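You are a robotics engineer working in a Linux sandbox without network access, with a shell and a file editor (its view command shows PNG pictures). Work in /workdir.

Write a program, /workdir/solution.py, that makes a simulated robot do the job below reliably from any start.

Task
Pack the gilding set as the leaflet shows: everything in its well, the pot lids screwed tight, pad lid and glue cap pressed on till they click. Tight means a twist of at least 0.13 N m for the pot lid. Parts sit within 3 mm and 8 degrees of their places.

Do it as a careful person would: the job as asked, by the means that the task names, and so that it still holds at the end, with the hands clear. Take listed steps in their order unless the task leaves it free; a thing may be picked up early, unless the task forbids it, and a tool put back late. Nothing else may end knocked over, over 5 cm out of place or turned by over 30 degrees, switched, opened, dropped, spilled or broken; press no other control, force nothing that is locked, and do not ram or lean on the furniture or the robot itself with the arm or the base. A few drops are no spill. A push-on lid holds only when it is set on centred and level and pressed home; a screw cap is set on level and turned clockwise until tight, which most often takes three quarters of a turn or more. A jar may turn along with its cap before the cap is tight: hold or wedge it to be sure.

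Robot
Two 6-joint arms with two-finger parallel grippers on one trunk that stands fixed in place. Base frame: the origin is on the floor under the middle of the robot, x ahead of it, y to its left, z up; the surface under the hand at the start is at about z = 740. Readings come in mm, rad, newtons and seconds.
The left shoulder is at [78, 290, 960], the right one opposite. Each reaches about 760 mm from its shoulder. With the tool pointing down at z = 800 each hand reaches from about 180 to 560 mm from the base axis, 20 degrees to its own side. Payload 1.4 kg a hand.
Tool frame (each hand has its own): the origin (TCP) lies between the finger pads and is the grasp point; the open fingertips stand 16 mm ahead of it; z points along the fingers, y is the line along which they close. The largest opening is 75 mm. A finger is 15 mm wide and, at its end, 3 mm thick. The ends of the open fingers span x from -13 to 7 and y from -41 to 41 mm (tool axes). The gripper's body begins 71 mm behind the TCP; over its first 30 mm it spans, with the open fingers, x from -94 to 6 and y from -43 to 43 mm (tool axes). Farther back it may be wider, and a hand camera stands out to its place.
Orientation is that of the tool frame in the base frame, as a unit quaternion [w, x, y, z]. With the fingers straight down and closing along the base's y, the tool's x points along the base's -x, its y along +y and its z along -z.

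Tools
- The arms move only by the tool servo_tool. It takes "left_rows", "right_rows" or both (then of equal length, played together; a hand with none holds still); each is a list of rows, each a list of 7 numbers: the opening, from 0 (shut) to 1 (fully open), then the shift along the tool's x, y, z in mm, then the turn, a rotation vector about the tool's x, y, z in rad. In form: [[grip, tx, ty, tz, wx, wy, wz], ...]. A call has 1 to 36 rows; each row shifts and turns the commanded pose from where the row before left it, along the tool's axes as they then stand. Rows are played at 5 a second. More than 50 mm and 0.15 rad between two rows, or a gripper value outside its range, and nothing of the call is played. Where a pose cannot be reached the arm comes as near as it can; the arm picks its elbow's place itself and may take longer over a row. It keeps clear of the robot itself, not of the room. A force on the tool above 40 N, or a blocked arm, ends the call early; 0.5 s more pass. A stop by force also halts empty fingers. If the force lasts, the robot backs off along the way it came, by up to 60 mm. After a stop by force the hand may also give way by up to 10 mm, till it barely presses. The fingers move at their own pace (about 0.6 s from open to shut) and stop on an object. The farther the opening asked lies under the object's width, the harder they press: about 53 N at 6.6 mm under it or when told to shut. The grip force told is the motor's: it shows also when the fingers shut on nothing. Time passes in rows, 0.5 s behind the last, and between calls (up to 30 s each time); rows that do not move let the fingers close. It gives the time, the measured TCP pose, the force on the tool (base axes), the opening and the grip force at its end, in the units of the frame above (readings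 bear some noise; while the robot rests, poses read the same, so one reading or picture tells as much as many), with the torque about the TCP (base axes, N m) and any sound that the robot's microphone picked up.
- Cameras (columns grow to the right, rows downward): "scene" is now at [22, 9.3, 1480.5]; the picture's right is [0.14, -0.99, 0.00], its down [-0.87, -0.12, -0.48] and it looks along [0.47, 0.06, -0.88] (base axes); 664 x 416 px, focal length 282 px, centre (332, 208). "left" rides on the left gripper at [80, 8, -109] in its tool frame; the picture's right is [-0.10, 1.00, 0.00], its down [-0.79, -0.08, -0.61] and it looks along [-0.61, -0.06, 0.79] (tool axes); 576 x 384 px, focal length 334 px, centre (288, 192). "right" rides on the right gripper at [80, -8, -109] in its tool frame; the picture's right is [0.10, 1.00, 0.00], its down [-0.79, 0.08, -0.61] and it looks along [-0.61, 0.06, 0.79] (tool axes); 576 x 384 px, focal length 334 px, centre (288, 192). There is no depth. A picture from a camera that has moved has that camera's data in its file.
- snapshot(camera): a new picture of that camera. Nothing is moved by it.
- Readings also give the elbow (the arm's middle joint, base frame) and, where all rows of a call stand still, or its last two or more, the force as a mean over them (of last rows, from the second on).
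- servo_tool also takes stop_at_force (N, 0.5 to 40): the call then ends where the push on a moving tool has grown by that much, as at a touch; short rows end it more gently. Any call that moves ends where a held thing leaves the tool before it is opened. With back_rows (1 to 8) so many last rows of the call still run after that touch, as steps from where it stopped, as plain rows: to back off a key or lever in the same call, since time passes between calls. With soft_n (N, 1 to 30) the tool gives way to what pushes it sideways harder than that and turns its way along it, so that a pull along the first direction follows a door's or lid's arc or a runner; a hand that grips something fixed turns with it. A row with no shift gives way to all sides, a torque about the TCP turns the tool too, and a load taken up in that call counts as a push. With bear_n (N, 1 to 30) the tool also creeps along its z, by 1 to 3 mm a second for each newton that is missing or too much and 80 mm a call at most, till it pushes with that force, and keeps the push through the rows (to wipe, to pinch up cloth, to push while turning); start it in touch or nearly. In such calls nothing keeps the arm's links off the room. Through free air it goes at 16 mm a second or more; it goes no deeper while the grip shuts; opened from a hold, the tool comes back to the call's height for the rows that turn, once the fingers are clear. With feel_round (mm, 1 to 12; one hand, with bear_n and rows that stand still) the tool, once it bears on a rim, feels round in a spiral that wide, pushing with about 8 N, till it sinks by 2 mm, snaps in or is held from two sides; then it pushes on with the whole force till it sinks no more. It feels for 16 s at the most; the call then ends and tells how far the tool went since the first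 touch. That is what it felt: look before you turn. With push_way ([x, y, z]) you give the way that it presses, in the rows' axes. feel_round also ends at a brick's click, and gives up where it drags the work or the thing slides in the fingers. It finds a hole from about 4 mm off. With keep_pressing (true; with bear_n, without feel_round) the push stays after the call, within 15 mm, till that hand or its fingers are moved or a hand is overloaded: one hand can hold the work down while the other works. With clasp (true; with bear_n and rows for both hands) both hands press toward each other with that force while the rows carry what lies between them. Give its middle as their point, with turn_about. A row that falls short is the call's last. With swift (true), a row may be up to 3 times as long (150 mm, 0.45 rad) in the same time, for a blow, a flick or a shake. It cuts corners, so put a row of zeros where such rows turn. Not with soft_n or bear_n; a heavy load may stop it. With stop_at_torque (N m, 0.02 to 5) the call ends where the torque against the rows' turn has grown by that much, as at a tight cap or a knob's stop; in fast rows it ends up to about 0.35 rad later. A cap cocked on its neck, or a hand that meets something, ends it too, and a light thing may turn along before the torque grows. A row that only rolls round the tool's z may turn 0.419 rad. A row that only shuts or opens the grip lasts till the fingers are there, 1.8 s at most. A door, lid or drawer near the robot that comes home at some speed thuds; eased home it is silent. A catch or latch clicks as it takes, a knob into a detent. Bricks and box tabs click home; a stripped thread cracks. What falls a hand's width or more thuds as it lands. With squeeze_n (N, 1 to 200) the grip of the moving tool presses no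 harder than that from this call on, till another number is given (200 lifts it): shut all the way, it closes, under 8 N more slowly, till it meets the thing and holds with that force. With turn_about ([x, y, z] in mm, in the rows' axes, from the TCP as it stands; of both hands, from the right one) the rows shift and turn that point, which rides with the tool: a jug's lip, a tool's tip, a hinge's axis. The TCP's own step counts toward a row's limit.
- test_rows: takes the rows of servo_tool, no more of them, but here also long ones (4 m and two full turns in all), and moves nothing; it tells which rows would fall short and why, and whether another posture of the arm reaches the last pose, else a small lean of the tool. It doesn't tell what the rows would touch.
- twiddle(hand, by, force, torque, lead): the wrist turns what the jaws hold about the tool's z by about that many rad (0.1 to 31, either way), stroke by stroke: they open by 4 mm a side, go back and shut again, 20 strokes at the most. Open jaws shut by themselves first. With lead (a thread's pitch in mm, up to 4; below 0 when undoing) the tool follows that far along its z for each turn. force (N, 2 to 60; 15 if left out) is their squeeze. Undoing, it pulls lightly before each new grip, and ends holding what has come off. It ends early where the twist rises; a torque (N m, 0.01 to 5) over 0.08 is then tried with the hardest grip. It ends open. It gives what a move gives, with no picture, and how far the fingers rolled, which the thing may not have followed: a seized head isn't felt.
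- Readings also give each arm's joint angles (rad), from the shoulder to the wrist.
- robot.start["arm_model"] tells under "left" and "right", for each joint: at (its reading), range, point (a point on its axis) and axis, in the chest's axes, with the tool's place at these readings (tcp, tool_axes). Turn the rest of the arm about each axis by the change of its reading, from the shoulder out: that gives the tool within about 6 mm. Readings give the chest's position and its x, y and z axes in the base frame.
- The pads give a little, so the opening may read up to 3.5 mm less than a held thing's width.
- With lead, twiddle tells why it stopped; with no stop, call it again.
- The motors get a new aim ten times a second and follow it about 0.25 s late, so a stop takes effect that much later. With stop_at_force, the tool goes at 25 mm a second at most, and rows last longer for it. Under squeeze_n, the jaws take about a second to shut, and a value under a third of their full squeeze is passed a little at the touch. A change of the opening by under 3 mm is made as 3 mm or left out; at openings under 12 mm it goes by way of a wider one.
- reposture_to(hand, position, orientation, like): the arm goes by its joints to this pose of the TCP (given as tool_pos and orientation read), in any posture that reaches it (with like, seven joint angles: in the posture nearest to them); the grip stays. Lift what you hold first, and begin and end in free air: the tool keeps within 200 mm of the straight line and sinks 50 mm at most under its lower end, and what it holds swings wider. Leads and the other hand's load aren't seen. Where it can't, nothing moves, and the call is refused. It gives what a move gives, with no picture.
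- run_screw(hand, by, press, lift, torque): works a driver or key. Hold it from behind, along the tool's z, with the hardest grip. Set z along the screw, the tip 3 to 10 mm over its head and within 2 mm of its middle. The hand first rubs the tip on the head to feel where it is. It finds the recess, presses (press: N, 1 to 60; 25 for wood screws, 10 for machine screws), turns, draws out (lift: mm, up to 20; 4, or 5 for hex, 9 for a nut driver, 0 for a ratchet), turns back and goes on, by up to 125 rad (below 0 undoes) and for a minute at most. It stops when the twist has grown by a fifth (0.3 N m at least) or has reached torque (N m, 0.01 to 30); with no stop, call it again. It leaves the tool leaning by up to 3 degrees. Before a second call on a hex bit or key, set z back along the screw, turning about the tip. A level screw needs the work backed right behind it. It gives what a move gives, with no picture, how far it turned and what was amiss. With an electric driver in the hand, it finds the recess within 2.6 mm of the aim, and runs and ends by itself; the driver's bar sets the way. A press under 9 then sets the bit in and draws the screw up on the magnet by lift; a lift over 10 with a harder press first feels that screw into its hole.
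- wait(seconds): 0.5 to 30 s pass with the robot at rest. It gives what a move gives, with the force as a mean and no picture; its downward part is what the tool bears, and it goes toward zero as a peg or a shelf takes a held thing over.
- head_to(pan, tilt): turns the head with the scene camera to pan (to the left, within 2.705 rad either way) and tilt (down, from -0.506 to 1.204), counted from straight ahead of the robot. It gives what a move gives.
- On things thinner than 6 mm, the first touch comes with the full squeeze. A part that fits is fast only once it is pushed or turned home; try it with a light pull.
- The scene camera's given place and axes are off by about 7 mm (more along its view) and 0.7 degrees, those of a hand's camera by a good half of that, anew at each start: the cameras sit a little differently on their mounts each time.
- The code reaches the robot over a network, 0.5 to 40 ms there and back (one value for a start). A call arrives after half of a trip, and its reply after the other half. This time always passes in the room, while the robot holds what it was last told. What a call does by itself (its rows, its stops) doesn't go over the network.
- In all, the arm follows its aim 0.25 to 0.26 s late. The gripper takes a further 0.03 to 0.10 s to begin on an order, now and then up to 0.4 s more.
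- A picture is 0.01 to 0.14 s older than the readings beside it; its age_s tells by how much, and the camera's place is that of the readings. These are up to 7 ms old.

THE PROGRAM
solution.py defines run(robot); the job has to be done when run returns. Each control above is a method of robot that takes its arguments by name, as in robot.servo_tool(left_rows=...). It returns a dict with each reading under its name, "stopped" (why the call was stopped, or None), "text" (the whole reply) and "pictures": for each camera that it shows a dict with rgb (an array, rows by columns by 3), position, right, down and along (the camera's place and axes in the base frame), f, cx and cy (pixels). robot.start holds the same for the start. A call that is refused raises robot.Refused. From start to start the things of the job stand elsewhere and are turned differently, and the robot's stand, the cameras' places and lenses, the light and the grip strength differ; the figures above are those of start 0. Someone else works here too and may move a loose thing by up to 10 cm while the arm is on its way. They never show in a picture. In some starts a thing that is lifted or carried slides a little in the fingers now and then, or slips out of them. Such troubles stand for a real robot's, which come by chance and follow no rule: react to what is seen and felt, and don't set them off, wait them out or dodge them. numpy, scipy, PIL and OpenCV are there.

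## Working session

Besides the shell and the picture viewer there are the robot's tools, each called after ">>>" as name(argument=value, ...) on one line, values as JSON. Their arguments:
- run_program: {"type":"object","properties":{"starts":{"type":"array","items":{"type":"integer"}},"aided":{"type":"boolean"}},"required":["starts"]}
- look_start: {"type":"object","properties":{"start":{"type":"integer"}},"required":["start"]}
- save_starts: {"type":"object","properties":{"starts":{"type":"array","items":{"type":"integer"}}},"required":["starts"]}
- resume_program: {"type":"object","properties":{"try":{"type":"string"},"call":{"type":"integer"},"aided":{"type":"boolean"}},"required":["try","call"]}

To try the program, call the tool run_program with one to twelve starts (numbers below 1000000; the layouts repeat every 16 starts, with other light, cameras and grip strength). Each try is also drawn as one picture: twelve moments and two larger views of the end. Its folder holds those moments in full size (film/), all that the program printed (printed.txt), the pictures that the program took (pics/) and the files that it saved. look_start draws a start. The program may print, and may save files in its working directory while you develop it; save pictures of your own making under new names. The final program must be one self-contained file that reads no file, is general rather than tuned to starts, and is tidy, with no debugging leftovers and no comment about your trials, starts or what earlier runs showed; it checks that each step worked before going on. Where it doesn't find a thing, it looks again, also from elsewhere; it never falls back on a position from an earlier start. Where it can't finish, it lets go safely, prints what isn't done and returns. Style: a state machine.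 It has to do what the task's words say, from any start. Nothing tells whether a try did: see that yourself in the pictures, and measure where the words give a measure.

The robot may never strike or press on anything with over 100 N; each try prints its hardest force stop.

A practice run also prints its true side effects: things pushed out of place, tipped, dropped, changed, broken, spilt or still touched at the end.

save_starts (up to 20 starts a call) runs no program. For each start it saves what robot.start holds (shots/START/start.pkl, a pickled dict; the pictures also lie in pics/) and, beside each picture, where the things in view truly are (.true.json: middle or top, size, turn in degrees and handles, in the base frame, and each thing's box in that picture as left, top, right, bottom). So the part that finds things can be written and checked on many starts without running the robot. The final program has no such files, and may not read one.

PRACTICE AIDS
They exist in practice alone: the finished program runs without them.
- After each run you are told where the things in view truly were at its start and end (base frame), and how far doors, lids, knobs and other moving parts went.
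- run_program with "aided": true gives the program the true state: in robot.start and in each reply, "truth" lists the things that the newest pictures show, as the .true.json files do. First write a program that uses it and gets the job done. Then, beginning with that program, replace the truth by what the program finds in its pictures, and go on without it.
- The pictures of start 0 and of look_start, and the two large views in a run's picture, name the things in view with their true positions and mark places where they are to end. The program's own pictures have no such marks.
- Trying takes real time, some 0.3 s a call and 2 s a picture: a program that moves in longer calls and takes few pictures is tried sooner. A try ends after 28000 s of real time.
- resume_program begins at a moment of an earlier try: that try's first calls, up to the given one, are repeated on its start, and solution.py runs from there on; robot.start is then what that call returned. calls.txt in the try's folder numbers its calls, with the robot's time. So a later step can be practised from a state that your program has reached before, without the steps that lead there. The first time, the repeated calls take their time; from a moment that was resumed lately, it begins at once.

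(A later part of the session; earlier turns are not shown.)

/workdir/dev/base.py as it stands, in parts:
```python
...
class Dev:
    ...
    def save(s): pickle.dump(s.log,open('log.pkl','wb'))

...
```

>>> run_program(starts=[513,514,515,516,517,518,519,520,521,522,523,524], aided=false)

```text
start 513: the program ran to its end; ended at 1793 s after 1062 calls; force stops 0; side effects: none; picture: runs/045_start513/film.png
truly, at the start (base frame, mm): magenta flake pot middle [569.0, 249.0, 766.0], turned -127.0 degrees; gold flake pot middle [400.0, 312.0, 766.0], turned -46.0 degrees; blue flake pot middle [464.0, 336.0, 766.0], turned 80.0 degrees; green flake pot middle [376.0, 233.0, 766.0], turned 38.0 degrees; set sponge middle [332.0, -163.0, 763.0], turned -32.0 degrees; set sponge middle [347.0, -265.0, 763.0], turned -90.0 degrees; felt glue pad middle [488.0, -411.0, 749.0], turned -69.0 degrees; new star stamp middle [412.0, -279.0, 772.0], turned -48.0 degrees; tacky glue dropper middle [643.0, -278.0, 752.0], turned 92.0 degrees; pot lid middle [332.0, 300.0, 756.0], turned -90.0 degrees; pot lid middle [365.0, 110.0, 756.0], turned -123.0 degrees; pot lid middle [287.0, 106.0, 755.0], turned -66.0 degrees; pot lid middle [552.0, 358.0, 756.0], turned 117.0 degrees; glue pad lid middle [487.0, -279.0, 757.0], turned -46.0 degrees; dropper cap middle [618.0, -67.0, 748.0], turned 4.0 degrees; gilding set project board middle [447.0, 0.0, 748.0], turned -90.0 degrees
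truly, at the end (base frame, mm): magenta flake pot middle [522.0, 102.0, 771.0], turned -91.0 degrees; gold flake pot middle [522.0, 34.0, 771.0], turned -2.0 degrees; blue flake pot middle [522.0, -34.0, 771.0], turned 88.0 degrees; green flake pot middle [522.0, -102.0, 771.0], turned 178.0 degrees; set sponge middle [448.0, 123.0, 768.0], turned 90.0 degrees; set sponge middle [447.0, 88.0, 768.0], turned -90.0 degrees; felt glue pad middle [447.0, 44.0, 772.0], turned 0.0 degrees; new star stamp middle [448.0, -2.0, 777.0], turned -90.0 degrees; new heart stamp middle [447.0, -42.0, 777.0], turned -91.0 degrees; tacky glue dropper middle [448.0, -81.0, 786.0], turned 65.0 degrees; stubby dusting brush middle [446.0, -121.0, 788.0], turned -118.0 degrees; pot lid middle [522.0, -34.0, 782.0], turned -168.0 degrees; pot lid middle [522.0, 102.0, 782.0], turned 6.0 degrees; pot lid middle [522.0, 34.0, 782.0], turned 40.0 degrees; pot lid middle [522.0, -102.0, 782.0], turned -6.0 degrees; glue pad lid middle [447.0, 44.0, 779.0], turned -90.0 degrees

start 514: the program ran to its end; ended at 1481 s after 893 calls; force stops 0; side effects: none; picture: runs/045_start514/film.png
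truly, at the start (base frame, mm): magenta flake pot middle [267.0, 374.0, 755.0], turned -11.0 degrees; gold flake pot middle [426.0, 411.0, 766.0], turned -52.0 degrees; blue flake pot middle [626.0, 421.0, 755.0], turned 94.0 degrees; green flake pot middle [335.0, 179.0, 766.0], turned 8.0 degrees; set sponge middle [264.0, -271.0, 752.0], turned 170.0 degrees; set sponge middle [335.0, -238.0, 763.0], turned 8.0 degrees; felt glue pad middle [631.0, -215.0, 749.0], turned 125.0 degrees; new star stamp middle [394.0, -252.0, 772.0], turned 150.0 degrees; new heart stamp middle [466.0, -240.0, 772.0], turned 59.0 degrees; tacky glue dropper middle [615.0, -22.0, 770.0], turned 146.0 degrees; stubby dusting brush middle [460.0, -326.0, 771.0], turned -121.0 degrees; pot lid middle [345.0, 394.0, 756.0], turned -167.0 degrees; pot lid middle [599.0, 216.0, 756.0], turned 157.0 degrees; pot lid middle [419.0, 309.0, 756.0], turned -69.0 degrees; pot lid middle [410.0, 496.0, 745.0], turned -111.0 degrees; glue pad lid middle [464.0, -170.0, 757.0], turned 158.0 degrees
truly, at the end (base frame, mm): magenta flake pot middle [522.0, 202.0, 771.0], turned 178.0 degrees; gold flake pot middle [522.0, 134.0, 771.0], turned 88.0 degrees; blue flake pot middle [522.0, 66.0, 771.0], turned -2.0 degrees; green flake pot middle [522.0, -2.0, 771.0], turned -92.0 degrees; set sponge middle [447.0, 188.0, 768.0], turned -90.0 degrees; set sponge middle [447.0, 221.0, 768.0], turned 90.0 degrees; felt glue pad middle [446.0, 143.0, 772.0], turned 180.0 degrees; new star stamp middle [446.0, 98.0, 777.0], turned -89.0 degrees; new heart stamp middle [446.0, 58.0, 777.0], turned -90.0 degrees; tacky glue dropper middle [447.0, 17.0, 786.0], turned 100.0 degrees; stubby dusting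 brush middle [447.0, -23.0, 788.0], turned -165.0 degrees; pot lid middle [522.0, 66.0, 782.0], turned -6.0 degrees; pot lid middle [522.0, 202.0, 782.0], turned -55.0 degrees; pot lid middle [522.0, 134.0, 782.0], turned -161.0 degrees; pot lid middle [522.0, -2.0, 782.0], turned -8.0 degrees; glue pad lid middle [446.0, 143.0, 779.0], turned 90.0 degrees

start 515: the program ran to its end; ended at 1677 s after 1009 calls; force stops 0; side effects: none; picture: runs/045_start515/film.png
truly, at the start (base frame, mm): magenta flake pot middle [277.0, 407.0, 761.0], turned 110.0 degrees; gold flake pot middle [407.0, 350.0, 766.0], turned -90.0 degrees; blue flake pot middle [562.0, 309.0, 766.0], turned -141.0 degrees; green flake pot middle [301.0, 84.0, 766.0], turned -128.0 degrees; set sponge middle [403.0, -344.0, 758.0], turned -167.0 degrees; set sponge middle [347.0, -215.0, 763.0], turned -90.0 degrees; felt glue pad middle [368.0, 120.0, 760.0], turned 108.0 degrees; new star stamp middle [356.0, -276.0, 772.0], turned -132.0 degrees; new heart stamp middle [473.0, -299.0, 772.0], turned 25.0 degrees; stubby dusting brush middle [290.0, -339.0, 771.0], turned 145.0 degrees; pot lid middle [332.0, 350.0, 756.0], turned -90.0 degrees; pot lid middle [473.0, 278.0, 756.0], turned -147.0 degrees; pot lid middle [384.0, 426.0, 754.0], turned -44.0 degrees; pot lid middle [568.0, 232.0, 756.0], turned 81.0 degrees; glue pad lid middle [454.0, -216.0, 757.0], turned -104.0 degrees; dropper cap middle [295.0, -191.0, 759.0], turned -13.0 degrees
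truly, at the end (base frame, mm): magenta flake pot middle [522.0, 152.0, 771.0], turned 178.0 degrees; gold flake pot middle [522.0, 84.0, 771.0], turned -2.0 degrees; blue flake pot middle [522.0, 16.0, 771.0], turned -92.0 degrees; green flake pot middle [522.0, -52.0, 771.0], turned 178.0 degrees; set sponge middle [447.0, 137.0, 768.0], turned -90.0 degrees; set sponge middle [447.0, 171.0, 768.0], turned -90.0 degrees; felt glue pad middle [448.0, 93.0, 772.0], turned 90.0 degrees; new star stamp middle [446.0, 47.0, 777.0], turned -90.0 degrees; new heart stamp middle [447.0, 8.0, 777.0], turned -90.0 degrees; tacky glue dropper middle [446.0, -33.0, 786.0], turned 30.0 degrees; stubby dusting brush middle [448.0, -73.0, 788.0], turned 26.0 degrees; pot lid middle [522.0, 16.0, 782.0], turned 29.0 degrees; pot lid middle [522.0, 84.0, 782.0], turned -29.0 degrees; pot lid middle [522.0, -52.0, 782.0], turned 77.0 degrees; pot lid middle [522.0, 152.0, 782.0], turned -159.0 degrees; dropper cap middle [446.0, -33.0, 809.0], turned 118.0 degrees
INSERT: the star does not go in

start 516: the program ran to its end; ended at 1489 s after 909 calls; force stops 0; side effects: none; picture: runs/045_start516/film.png
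truly, at the start (base frame, mm): magenta flake pot middle [244.0, 346.0, 766.0], turned -84.0 degrees; gold flake pot middle [357.0, 400.0, 766.0], turned -90.0 degrees; blue flake pot middle [419.0, 450.0, 766.0], turned 32.0 degrees; green flake pot middle [212.0, 166.0, 758.0], turned 164.0 degrees; set sponge middle [523.0, -94.0, 763.0], turned -73.0 degrees; set sponge middle [297.0, -165.0, 763.0], turned -90.0 degrees; felt glue pad middle [308.0, 137.0, 760.0], turned 164.0 degrees; new star stamp middle [312.0, -255.0, 772.0], turned -21.0 degrees; new heart stamp middle [431.0, -213.0, 772.0], turned -17.0 degrees; tacky glue dropper middle [584.0, -216.0, 770.0], turned 162.0 degrees; stubby dusting brush middle [443.0, -316.0, 771.0], turned 112.0 degrees; pot lid middle [282.0, 400.0, 756.0], turned -90.0 degrees; pot lid middle [269.0, 259.0, 756.0], turned 101.0 degrees; pot lid middle [682.0, 406.0, 745.0], turned 159.0 degrees; pot lid middle [314.0, 485.0, 752.0], turned -39.0 degrees; glue pad lid middle [454.0, -161.0, 757.0], turned 77.0 degrees
truly, at the end (base frame, mm): magenta flake pot middle [472.0, 202.0, 771.0], turned -92.0 degrees; gold flake pot middle [472.0, 134.0, 771.0], turned -92.0 degrees; blue flake pot middle [472.0, 66.0, 771.0], turned -2.0 degrees; green flake pot middle [472.0, -2.0, 771.0], turned 177.0 degrees; set sponge middle [397.0, 221.0, 768.0], turned 90.0 degrees; set sponge middle [397.0, 187.0, 768.0], turned 90.0 degrees; felt glue pad middle [397.0, 144.0, 772.0], turned 90.0 degrees; new star stamp middle [398.0, 98.0, 777.0], turned -90.0 degrees; new heart stamp middle [397.0, 58.0, 777.0], turned -90.0 degrees; tacky glue dropper middle [397.0, 18.0, 786.0], turned 133.0 degrees; stubby dusting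 brush middle [396.0, -21.0, 788.0], turned 38.0 degrees; pot lid middle [472.0, 134.0, 782.0], turned 43.0 degrees; pot lid middle [472.0, 202.0, 782.0], turned -141.0 degrees; pot lid middle [472.0, 66.0, 782.0], turned -24.0 degrees; pot lid middle [472.0, -2.0, 782.0], turned 63.0 degrees; glue pad lid middle [397.0, 144.0, 779.0], turned 89.0 degrees

start 517: the program ran to its end; ended at 1728 s after 1081 calls; force stops 0; side effects: none; picture: runs/045_start517/film.png
truly, at the start (base frame, mm): magenta flake pot middle [329.0, 452.0, 762.0], turned 41.0 degrees; gold flake pot middle [457.0, 400.0, 766.0], turned -90.0 degrees; blue flake pot middle [650.0, 389.0, 766.0], turned 150.0 degrees; green flake pot middle [362.0, 241.0, 766.0], turned -120.0 degrees; set sponge middle [650.0, -64.0, 763.0], turned 20.0 degrees; set sponge middle [397.0, -165.0, 763.0], turned -90.0 degrees; felt glue pad middle [687.0, -159.0, 749.0], turned -18.0 degrees; new star stamp middle [420.0, -222.0, 772.0], turned -63.0 degrees; new heart stamp middle [555.0, -168.0, 772.0], turned -86.0 degrees; tacky glue dropper middle [639.0, 118.0, 781.0], turned 106.0 degrees; stubby dusting brush middle [368.0, -296.0, 771.0], turned 78.0 degrees; pot lid middle [448.0, 456.0, 756.0], turned 148.0 degrees; pot lid middle [337.0, 88.0, 755.0], turned -49.0 degrees; pot lid middle [328.0, 170.0, 752.0], turned 1.0 degrees; pot lid middle [537.0, 461.0, 756.0], turned -118.0 degrees; dropper cap middle [423.0, -79.0, 759.0], turned 109.0 degrees
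truly, at the end (base frame, mm): green flake pot middle [571.0, -2.0, 771.0], turned -93.0 degrees; set sponge middle [496.0, 223.0, 768.0], turned 90.0 degrees; set sponge middle [497.0, 189.0, 768.0], turned -90.0 degrees; felt glue pad middle [496.0, 143.0, 772.0], turned 90.0 degrees; new star stamp middle [497.0, 97.0, 777.0], turned -90.0 degrees; new heart stamp middle [497.0, 58.0, 777.0], turned -91.0 degrees; tacky glue dropper middle [496.0, 19.0, 786.0], turned 90.0 degrees; stubby dusting brush middle [497.0, -22.0, 788.0], turned -12.0 degrees; pot lid middle [571.0, -2.0, 782.0], turned 55.0 degrees; pot lid middle [571.0, 134.0, 782.0], turned 88.0 degrees; pot lid middle [571.0, 202.0, 782.0], turned 146.0 degrees; pot lid middle [572.0, 66.0, 782.0], turned 45.0 degrees; dropper cap middle [496.0, 19.0, 809.0], turned 126.0 degrees
gold pot into its well: it is not where it was

start 518: the program ran to its end; ended at 1508 s after 909 calls; force stops 0; side effects: none; picture: runs/045_start518/film.png
truly, at the start (base frame, mm): magenta flake pot middle [222.0, 298.0, 760.0], turned -176.0 degrees; gold flake pot middle [359.0, 441.0, 766.0], turned -70.0 degrees; blue flake pot middle [456.0, 490.0, 761.0], turned 145.0 degrees; green flake pot middle [297.0, 102.0, 766.0], turned 175.0 degrees; set sponge middle [280.0, -322.0, 752.0], turned 118.0 degrees; set sponge middle [337.0, -176.0, 763.0], turned -114.0 degrees; felt glue pad middle [534.0, -101.0, 760.0], turned 86.0 degrees; new star stamp middle [329.0, -247.0, 772.0], turned 109.0 degrees; new heart stamp middle [447.0, -255.0, 772.0], turned -58.0 degrees; tacky glue dropper middle [535.0, 159.0, 781.0], turned -77.0 degrees; stubby dusting brush middle [467.0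, -332.0, 771.0], turned -116.0 degrees; pot lid middle [282.0, 400.0, 756.0], turned -90.0 degrees; pot lid middle [418.0, 372.0, 756.0], turned -161.0 degrees; pot lid middle [222.0, 389.0, 745.0], turned -97.0 degrees; pot lid middle [556.0, 325.0, 755.0], turned 43.0 degrees; glue pad lid middle [457.0, -192.0, 757.0], turned -123.0 degrees
truly, at the end (base frame, mm): gold flake pot middle [472.0, 134.0, 771.0], turned -92.0 degrees; blue flake pot middle [472.0, 66.0, 771.0], turned -2.0 degrees; green flake pot middle [472.0, -2.0, 771.0], turned -92.0 degrees; set sponge middle [397.0, 189.0, 768.0], turned 90.0 degrees; set sponge middle [397.0, 223.0, 768.0], turned -90.0 degrees; felt glue pad middle [397.0, 144.0, 772.0], turned 90.0 degrees; new star stamp middle [397.0, 98.0, 777.0], turned -90.0 degrees; new heart stamp middle [397.0, 58.0, 777.0], turned -90.0 degrees; tacky glue dropper middle [397.0, 18.0, 786.0], turned -167.0 degrees; stubby dusting brush middle [397.0, -21.0, 788.0], turned -176.0 degrees; pot lid middle [472.0, 66.0, 782.0], turned -168.0 degrees; pot lid middle [472.0, 134.0, 782.0], turned 17.0 degrees; pot lid middle [472.0, -2.0, 782.0], turned -115.0 degrees; pot lid middle [472.0, 202.0, 782.0], turned -144.0 degrees; glue pad lid middle [397.0, 144.0, 779.0], turned -89.0 degrees; dropper cap middle [397.0, 18.0, 809.0], turned 76.0 degrees

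start 519: the program ran to its end; ended at 1609 s after 979 calls; force stops 0; side effects: none; picture: runs/045_start519/film.png
truly, at the start (base frame, mm): magenta flake pot middle [455.0, 492.0, 760.0], turned -80.0 degrees; gold flake pot middle [457.0, 400.0, 766.0], turned -90.0 degrees; set sponge middle [529.0, -319.0, 752.0], turned -145.0 degrees; set sponge middle [397.0, -165.0, 763.0], turned -90.0 degrees; felt glue pad middle [357.0, 0.0, 760.0], turned -7.0 degrees; new star stamp middle [426.0, -253.0, 772.0], turned 148.0 degrees; new heart stamp middle [497.0, -235.0, 772.0], turned -90.0 degrees; tacky glue dropper middle [675.0, -109.0, 770.0], turned 177.0 degrees; stubby dusting brush middle [439.0, -81.0, 782.0], turned -1.0 degrees; pot lid middle [395.0, 419.0, 756.0], turned 108.0 degrees; pot lid middle [331.0, 92.0, 752.0], turned 129.0 degrees; pot lid middle [648.0, 194.0, 756.0], turned -73.0 degrees; pot lid middle [358.0, 211.0, 756.0], turned -129.0 degrees; dropper cap middle [669.0, -33.0, 748.0], turned 170.0 degrees; gilding set project board middle [497.0, 100.0, 748.0], turned -90.0 degrees; gilding set insert middle [532.0, 100.0, 759.0], turned -90.0 degrees
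truly, at the end (base frame, mm): magenta flake pot middle [572.0, 202.0, 771.0], turned 178.0 degrees; gold flake pot middle [572.0, 134.0, 771.0], turned -92.0 degrees; blue flake pot middle [572.0, 66.0, 771.0], turned 178.0 degrees; green flake pot middle [572.0, -2.0, 771.0], turned 88.0 degrees; set sponge middle [497.0, 188.0, 768.0], turned 90.0 degrees; set sponge middle [497.0, 221.0, 768.0], turned 90.0 degrees; felt glue pad middle [496.0, 144.0, 772.0], turned 0.0 degrees; new star stamp middle [497.0, 98.0, 777.0], turned -90.0 degrees; new heart stamp middle [496.0, 57.0, 777.0], turned -90.0 degrees; tacky glue dropper middle [497.0, 19.0, 786.0], turned 145.0 degrees; stubby dusting brush middle [496.0, -21.0, 788.0], turned -31.0 degrees; pot lid middle [572.0, -2.0, 782.0], turned 45.0 degrees; pot lid middle [572.0, 66.0, 782.0], turned 129.0 degrees; pot lid middle [572.0, 202.0, 782.0], turned 134.0 degrees; pot lid middle [572.0, 134.0, 782.0], turned 35.0 degrees; glue pad lid middle [496.0, 144.0, 779.0], turned 90.0 degrees

start 520: the program ran to its end; ended at 1655 s after 1004 calls; force stops 0; side effects: none; picture: runs/045_start520/film.png
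truly, at the start (base frame, mm): magenta flake pot middle [302.0, 140.0, 766.0], turned -59.0 degrees; gold flake pot middle [337.0, 467.0, 766.0], turned 173.0 degrees; blue flake pot middle [519.0, 544.0, 755.0], turned 5.0 degrees; green flake pot middle [263.0, 317.0, 766.0], turned -4.0 degrees; set sponge middle [302.0, -247.0, 752.0], turned 86.0 degrees; set sponge middle [339.0, -170.0, 763.0], turned 178.0 degrees; felt glue pad middle [549.0, -206.0, 760.0], turned 44.0 degrees; new star stamp middle [297.0, -185.0, 772.0], turned -90.0 degrees; new heart stamp middle [397.0, -185.0, 772.0], turned -90.0 degrees; tacky glue dropper middle [293.0, 16.0, 781.0], turned 152.0 degrees; stubby dusting brush middle [411.0, -246.0, 771.0], turned -41.0 degrees; pot lid middle [280.0, 502.0, 756.0], turned -92.0 degrees; pot lid middle [290.0, 400.0, 756.0], turned 50.0 degrees; pot lid middle [428.0, 490.0, 756.0], turned 170.0 degrees; pot lid middle [575.0, 450.0, 745.0], turned -98.0 degrees; glue pad lid middle [425.0, -113.0, 757.0], turned 34.0 degrees
truly, at the end (base frame, mm): magenta flake pot middle [472.0, 252.0, 771.0], turned 178.0 degrees; gold flake pot middle [471.0, 183.0, 771.0], turned -1.0 degrees; blue flake pot middle [472.0, 116.0, 771.0], turned 178.0 degrees; green flake pot middle [472.0, 48.0, 771.0], turned 177.0 degrees; set sponge middle [396.0, 237.0, 768.0], turned -90.0 degrees; set sponge middle [397.0, 271.0, 768.0], turned -90.0 degrees; felt glue pad middle [397.0, 193.0, 772.0], turned 0.0 degrees; new star stamp middle [397.0, 148.0, 777.0], turned -90.0 degrees; new heart stamp middle [397.0, 108.0, 777.0], turned -90.0 degrees; tacky glue dropper middle [397.0, 68.0, 786.0], turned 118.0 degrees; stubby dusting brush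 middle [397.0, 27.0, 788.0], turned -102.0 degrees; pot lid middle [472.0, 48.0, 782.0], turned -140.0 degrees; pot lid middle [471.0, 183.0, 782.0], turned -131.0 degrees; pot lid middle [472.0, 116.0, 782.0], turned -42.0 degrees; pot lid middle [472.0, 252.0, 782.0], turned 96.0 degrees; glue pad lid middle [397.0, 193.0, 779.0], turned 0.0 degrees

start 521: the program ran to its end; ended at 1387 s after 835 calls; force stops 0; side effects: none; picture: runs/045_start521/film.png
truly, at the start (base frame, mm): magenta flake pot middle [413.0, 333.0, 766.0], turned 140.0 degrees; gold flake pot middle [384.0, 419.0, 766.0], turned 102.0 degrees; blue flake pot middle [307.0, 490.0, 760.0], turned 100.0 degrees; green flake pot middle [581.0, 300.0, 766.0], turned -88.0 degrees; set sponge middle [582.0, -102.0, 763.0], turned -114.0 degrees; set sponge middle [336.0, -175.0, 763.0], turned -126.0 degrees; felt glue pad middle [304.0, -2.0, 760.0], turned -33.0 degrees; new star stamp middle [347.0, -235.0, 772.0], turned -90.0 degrees; new heart stamp middle [427.0, -237.0, 772.0], turned 93.0 degrees; tacky glue dropper middle [655.0, -145.0, 770.0], turned -19.0 degrees; stubby dusting brush middle [268.0, -93.0, 771.0], turned 20.0 degrees; pot lid middle [332.0, 400.0, 756.0], turned -90.0 degrees; pot lid middle [302.0, 261.0, 756.0], turned -146.0 degrees; pot lid middle [343.0, 160.0, 756.0], turned 144.0 degrees; pot lid middle [388.0, 484.0, 752.0], turned 120.0 degrees; glue pad lid middle [447.0, -180.0, 757.0], turned -90.0 degrees
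truly, at the end (base frame, mm): magenta flake pot middle [522.0, 202.0, 771.0], turned -2.0 degrees; gold flake pot middle [522.0, 134.0, 771.0], turned 178.0 degrees; blue flake pot middle [522.0, 67.0, 771.0], turned 0.0 degrees; green flake pot middle [522.0, -2.0, 771.0], turned -93.0 degrees; set sponge middle [448.0, 223.0, 768.0], turned -90.0 degrees; set sponge middle [447.0, 188.0, 768.0], turned -90.0 degrees; felt glue pad middle [447.0, 144.0, 772.0], turned 0.0 degrees; new star stamp middle [447.0, 99.0, 777.0], turned -90.0 degrees; new heart stamp middle [447.0, 59.0, 777.0], turned -90.0 degrees; tacky glue dropper middle [447.0, 18.0, 786.0], turned -50.0 degrees; stubby dusting brush middle [446.0, -21.0, 788.0], turned -39.0 degrees; pot lid middle [522.0, 67.0, 782.0], turned 0.0 degrees; pot lid middle [522.0, 134.0, 782.0], turned 168.0 degrees; pot lid middle [522.0, 202.0, 782.0], turned -7.0 degrees; pot lid middle [522.0, -2.0, 782.0], turned -124.0 degrees; glue pad lid middle [447.0, 144.0, 779.0], turned -180.0 degrees

start 522: the program ran to its end; ended at 1758 s after 1097 calls; force stops 0; side effects: none; picture: runs/045_start522/film.png
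truly, at the start (base frame, mm): magenta flake pot middle [337.0, 497.0, 755.0], turned -57.0 degrees; gold flake pot middle [454.0, 449.0, 766.0], turned -111.0 degrees; blue flake pot middle [590.0, 294.0, 766.0], turned 81.0 degrees; green flake pot middle [547.0, 453.0, 766.0], turned 123.0 degrees; set sponge middle [321.0, -19.0, 752.0], turned 33.0 degrees; set sponge middle [420.0, -174.0, 763.0], turned -177.0 degrees; felt glue pad middle [538.0, -82.0, 760.0], turned -114.0 degrees; new star stamp middle [425.0, -242.0, 772.0], turned 158.0 degrees; new heart stamp middle [525.0, -256.0, 772.0], turned -38.0 degrees; tacky glue dropper middle [698.0, -172.0, 752.0], turned -90.0 degrees; stubby dusting brush middle [454.0, -313.0, 771.0], turned 48.0 degrees; pot lid middle [382.0, 400.0, 756.0], turned -90.0 degrees; pot lid middle [417.0, 158.0, 756.0], turned -76.0 degrees; pot lid middle [678.0, 357.0, 745.0], turned -19.0 degrees; pot lid middle [634.0, 478.0, 753.0], turned -109.0 degrees; glue pad lid middle [497.0, -180.0, 757.0], turned -90.0 degrees
truly, at the end (base frame, mm): magenta flake pot middle [572.0, 202.0, 771.0], turned -92.0 degrees; gold flake pot middle [572.0, 134.0, 771.0], turned -92.0 degrees; blue flake pot middle [572.0, 66.0, 771.0], turned 89.0 degrees; green flake pot middle [572.0, -2.0, 771.0], turned 88.0 degrees; set sponge middle [498.0, 221.0, 768.0], turned 90.0 degrees; set sponge middle [498.0, 187.0, 768.0], turned -90.0 degrees; felt glue pad middle [498.0, 143.0, 772.0], turned 0.0 degrees; new star stamp middle [496.0, 97.0, 777.0], turned -90.0 degrees; new heart stamp middle [497.0, 57.0, 777.0], turned -90.0 degrees; tacky glue dropper middle [497.0, 17.0, 786.0], turned -43.0 degrees; stubby dusting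 brush middle [497.0, -22.0, 788.0], turned 32.0 degrees; pot lid middle [572.0, 66.0, 782.0], turned 76.0 degrees; pot lid middle [572.0, 202.0, 782.0], turned 27.0 degrees; pot lid middle [572.0, 134.0, 782.0], turned 159.0 degrees; pot lid middle [572.0, -2.0, 782.0], turned 41.0 degrees; glue pad lid middle [498.0, 143.0, 779.0], turned 0.0 degrees
INSERT: stopped in row 8 (left hand): the held thing left the tool; the commanded pose is now the measured one

start 523: the program ran to its end; ended at 1595 s after 938 calls; force stops 0; side effects: none; picture: runs/045_start523/film.png
truly, at the start (base frame, mm): magenta flake pot middle [407.0, 496.0, 755.0], turned -110.0 degrees; gold flake pot middle [371.0, 360.0, 766.0], turned -162.0 degrees; blue flake pot middle [493.0, 303.0, 766.0], turned -27.0 degrees; green flake pot middle [551.0, 435.0, 766.0], turned 178.0 degrees; set sponge middle [279.0, 71.0, 763.0], turned 156.0 degrees; set sponge middle [290.0, -217.0, 763.0], turned -8.0 degrees; felt glue pad middle [413.0, -325.0, 749.0], turned -78.0 degrees; new star stamp middle [357.0, -234.0, 772.0], turned -20.0 degrees; new heart stamp middle [404.0, -252.0, 772.0], turned -146.0 degrees; tacky glue dropper middle [541.0, 141.0, 781.0], turned -77.0 degrees; stubby dusting brush middle [346.0, -151.0, 782.0], turned -48.0 degrees; pot lid middle [340.0, 433.0, 756.0], turned -37.0 degrees; pot lid middle [493.0, 457.0, 756.0], turned 125.0 degrees; pot lid middle [265.0, 195.0, 756.0], turned -137.0 degrees; pot lid middle [206.0, 345.0, 745.0], turned 71.0 degrees; glue pad lid middle [445.0, -179.0, 757.0], turned 115.0 degrees
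truly, at the end (base frame, mm): magenta flake pot middle [472.0, 202.0, 771.0], turned 179.0 degrees; green flake pot middle [472.0, -2.0, 771.0], turned 178.0 degrees; set sponge middle [397.0, 221.0, 768.0], turned 90.0 degrees; set sponge middle [396.0, 187.0, 768.0], turned 90.0 degrees; felt glue pad middle [397.0, 144.0, 772.0], turned 0.0 degrees; new star stamp middle [397.0, 98.0, 777.0], turned -90.0 degrees; new heart stamp middle [397.0, 58.0, 777.0], turned -90.0 degrees; tacky glue dropper middle [397.0, 18.0, 786.0], turned -136.0 degrees; stubby dusting brush middle [397.0, -22.0, 788.0], turned -107.0 degrees; pot lid middle [472.0, -2.0, 782.0], turned -158.0 degrees; pot lid middle [472.0, 134.0, 782.0], turned 4.0 degrees; pot lid middle [472.0, 202.0, 782.0], turned 102.0 degrees; pot lid middle [472.0, 66.0, 782.0], turned -126.0 degrees; glue pad lid middle [397.0, 144.0, 779.0], turned -90.0 degrees; dropper cap middle [397.0, 18.0, 809.0], turned 11.0 degrees

start 524: the program ran to its end; ended at 1543 s after 913 calls; force stops 0; side effects: none; picture: runs/045_start524/film.png
truly, at the start (base frame, mm): magenta flake pot middle [520.0, 296.0, 766.0], turned -141.0 degrees; gold flake pot middle [457.0, 300.0, 766.0], turned -90.0 degrees; blue flake pot middle [685.0, 318.0, 755.0], turned 11.0 degrees; green flake pot middle [343.0, 22.0, 766.0], turned -44.0 degrees; set sponge middle [630.0, -285.0, 763.0], turned -37.0 degrees; set sponge middle [430.0, -304.0, 763.0], turned 165.0 degrees; felt glue pad middle [461.0, -382.0, 756.0], turned -170.0 degrees; new star stamp middle [370.0, -303.0, 772.0], turned -156.0 degrees; new heart stamp middle [553.0, -260.0, 772.0], turned -55.0 degrees; tacky glue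 dropper middle [637.0, 26.0, 781.0], turned -118.0 degrees; stubby dusting brush middle [374.0, -398.0, 771.0], turned 155.0 degrees; pot lid middle [390.0, 267.0, 756.0], turned -55.0 degrees; pot lid middle [582.0, 186.0, 756.0], turned -164.0 degrees; pot lid middle [628.0, 414.0, 745.0], turned 117.0 degrees; pot lid middle [651.0, 81.0, 756.0], turned 11.0 degrees; glue pad lid middle [508.0, -317.0, 757.0], turned 39.0 degrees
truly, at the end (base frame, mm): magenta flake pot middle [572.0, 102.0, 771.0], turned -91.0 degrees; gold flake pot middle [572.0, 34.0, 771.0], turned -3.0 degrees; blue flake pot middle [572.0, -34.0, 771.0], turned -3.0 degrees; green flake pot middle [572.0, -102.0, 771.0], turned -3.0 degrees; set sponge middle [498.0, 122.0, 768.0], turned -90.0 degrees; set sponge middle [498.0, 89.0, 768.0], turned 90.0 degrees; felt glue pad middle [497.0, 44.0, 772.0], turned -90.0 degrees; new star stamp middle [498.0, -2.0, 777.0], turned -90.0 degrees; new heart stamp middle [497.0, -42.0, 777.0], turned -90.0 degrees; tacky glue dropper middle [496.0, -82.0, 786.0], turned -90.0 degrees; stubby dusting brush middle [497.0, -122.0, 788.0], turned 64.0 degrees; pot lid middle [572.0, -34.0, 782.0], turned -103.0 degrees; pot lid middle [572.0, 34.0, 782.0], turned 13.0 degrees; pot lid middle [572.0, -102.0, 782.0], turned 10.0 degrees; pot lid middle [572.0, 102.0, 782.0], turned -112.0 degrees; glue pad lid middle [497.0, 44.0, 779.0], turned 0.0 degrees
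dropper into its well: it is not between the fingers
```

```bash
cd /workdir/runs; grep -l "Not done" 04[45]_start*/printed.txt; for s in $(seq 513 524); do echo "$s: $(cat 045_start$s/printed.txt)"; done; python3 -c "
from PIL import Image, ImageDraw
import glob
S=list(range(513,525))
M=Image.new('RGB',(1500,1200))
for i,s in enumerate(S):
    f=sorted(glob.glob(f'045_start{s}/film/*.png'))[-1]
    im=Image.open(f).convert('RGB'); w,h=im.size
    im=im.crop((int(w*.27),int(h*.33),int(w*.77),int(h*.81))).resize((500,300),Image.LANCZOS)
    ImageDraw.Draw(im).text((4,4),str(s),fill=(255,0,0))
    M.paste(im,((i%3)*500,(i//3)*300))
M.save('/tmp/ends2.png')
"; sed -n 2283,2375p /workdir/solution.py
```

```text
513: 
514: 
515: INSERT: the star does not go in
516: 
517: gold pot into its well: it is not where it was
518: 
519: 
520: 
521: 
522: INSERT: stopped in row 8 (left hand): the held thing left the tool; the commanded pose is now the measured one
523: 
524: dropper into its well: it is not between the fingers
            return self.failed("no room to turn it")
        arm, poses = plan
        bench.use(arm).grip = KINDS["lid"].width + 12
        arm.travel(arm.hover(poses[0], bench.heights(), least=30), bench.heights())
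        bench.look(arm)
        arm.move(raised(poses[0], 14))
        step.touched_base, step.part.pose = True, raised(goal, 1.5)
        wary, resisted, tight = step.failures > 0, False, False
        for _ in range(4 + 70 // len(poses)):
            steps, twist = stroke(bench, arm, poses, goal[:3, 3], min(35 + 5 * step.failures, 45), wary)
            step.turned += steps * STROKE_STEP
            stopped = steps < len(poses) - 1
            wary, resisted, tight = stopped or twist > SNUG, twist > TIGHT, resisted and stopped and steps < 4 and twist > TIGHT
            if tight:
                break
            reached = np.argmin(norm(gap(poses, arm.pose)[:, 3:], axis=1))
            arm.push([(raised(pose, 16), NO_PUSH) for pose in [arm.pose, *poses[reached::-3], poses[0]]], pace=17)
            arm.pushing = False
        arm.rise(bench.heights(), 50)
        if not tight:
            step.turned = 0.0
            return self.failed("it does not get tight")
        step.fastened = step.turned > np.pi or step.failures > 2
        return State.CHECK if step.fastened else self.failed("it jams too early")

    def press(self):
        """Sets the pad's lid or the cap on, and presses it till it clicks."""
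        hold, step, goal, heights, rim = self.hold, self.step, self.transfer.target, self.work_heights(), self.bring_over_base()
        for attempt in ATTEMPTS:
            if step.name == "cap":
                left = hold.set_on(goal, rim, (0.5, 0.8))
            else:
                left = hold.slide_home(goal, PAD_NECK, -3.2 - 0.5 * attempt, heights, 3 * step.failures)
            if left < rim / 2 + 2 and clearance(heights, hold.tool_for(goal), hand_points(hold.arm.opening)) > -1:
                hold.press()
            if hold.arm.clicked:
                step.fastened = True
                self.let_go()
                return State.CHECK
            hold.withdraw(goal, rim + 10, attempt)
        raise Mishap(f"the {step.name} does not click")

    def verify(self, view):
        """Whether the step is done: its part must be seen in place; one that has been fastened, not elsewhere."""
        step = self.step
        verdict = self.bench.confirm(view, step.part, self.goal(step))
        step.done = step.fastened if verdict is None else verdict
        return step.done

    def check(self):
        if self.verify(self.bench.look(self.bench.unparked[0])):
            return State.CHOOSE
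        return self.failed("it does not sit in its place")

    def recover(self):
        """Puts down what is still held, opens the fingers and lifts the hand clear."""
        hold, step = self.hold, self.step
        if step:
            step.failures += 1
        for arm in self.bench.unparked:
            arm.push([(arm.pose, NO_PUSH)], rest=4)
            if hold and step.base and arm.clicked:
                step.fastened, hold.part.pose = True, hold.pose
            elif hold and arm.opening > 4 and arm.grip == 0:
                hold.put_back()
            elif hold and arm.grip == 0:
                hold.part.pose = upright(*hold.pose[:2, 3], self.bench.room.ground(hold.pose[:3, 3]))
            self.hold = None
            arm.set_grip(max(arm.grip, arm.opening + REACH_IN))
            with contextlib.suppress(Mishap):
                arm.rise(self.bench.heights(), 30)
            arm.straighten()
        return State.FINISH if self.mishaps >= MOST_MISHAPS else State.CHOOSE if self.steps else State.FIND_ROOM

    def review(self):
        """Looks over the tray once more, and takes up again each step whose part has left its place."""
        bench, views = self.bench, []
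        covered = [step.base for step in self.steps if step.done]
        for step in (step for step in self.steps if step.done and step not in covered):
            self.step, near = step, [view for view in views if view.shows(step.part.middle, 290)]
            if not any(bench.sits_at(view, Part(step.part.kind, step.part.pose), self.goal(step)) for view in near):
                views.append(bench.go_and_see(step.part, 0.6))
                if not self.verify(views[-1]):
                    return self.failed("it has left its place")
        return State.FINISH

    def finish(self):
        self.bench.use(None)
        return State.DONE


def run(robot):
    Job(robot).run()
```

View /tmp/ends2.png

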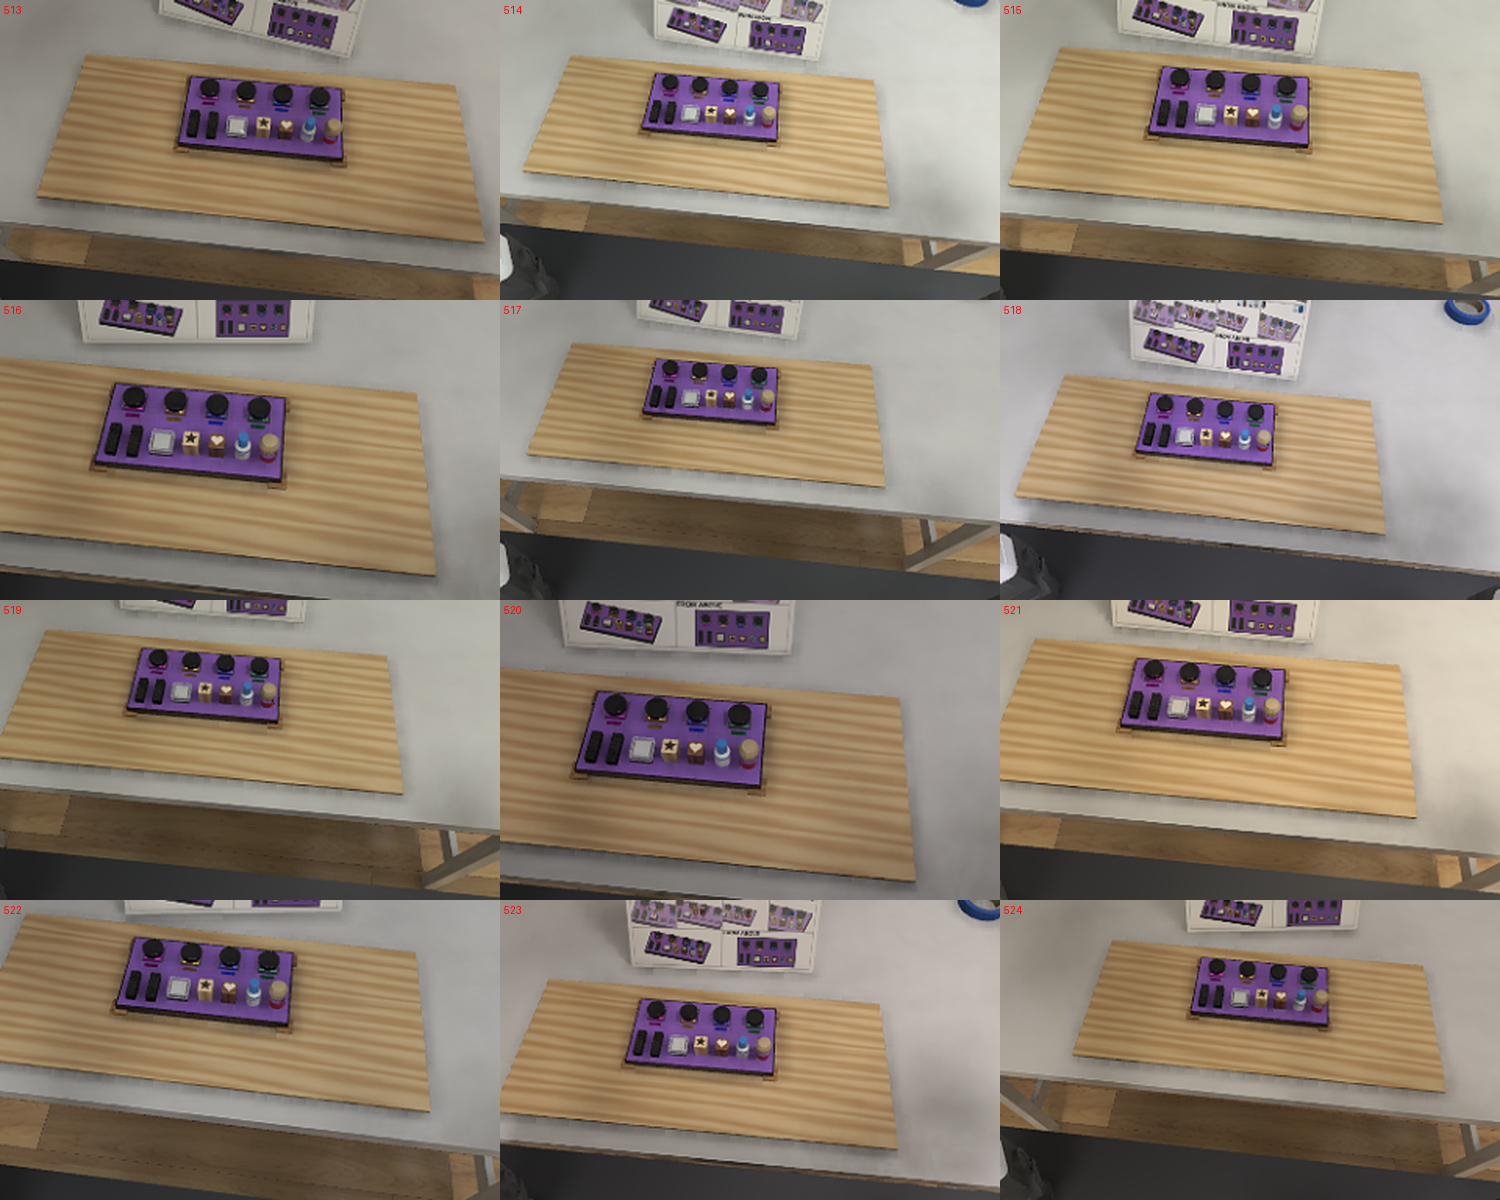

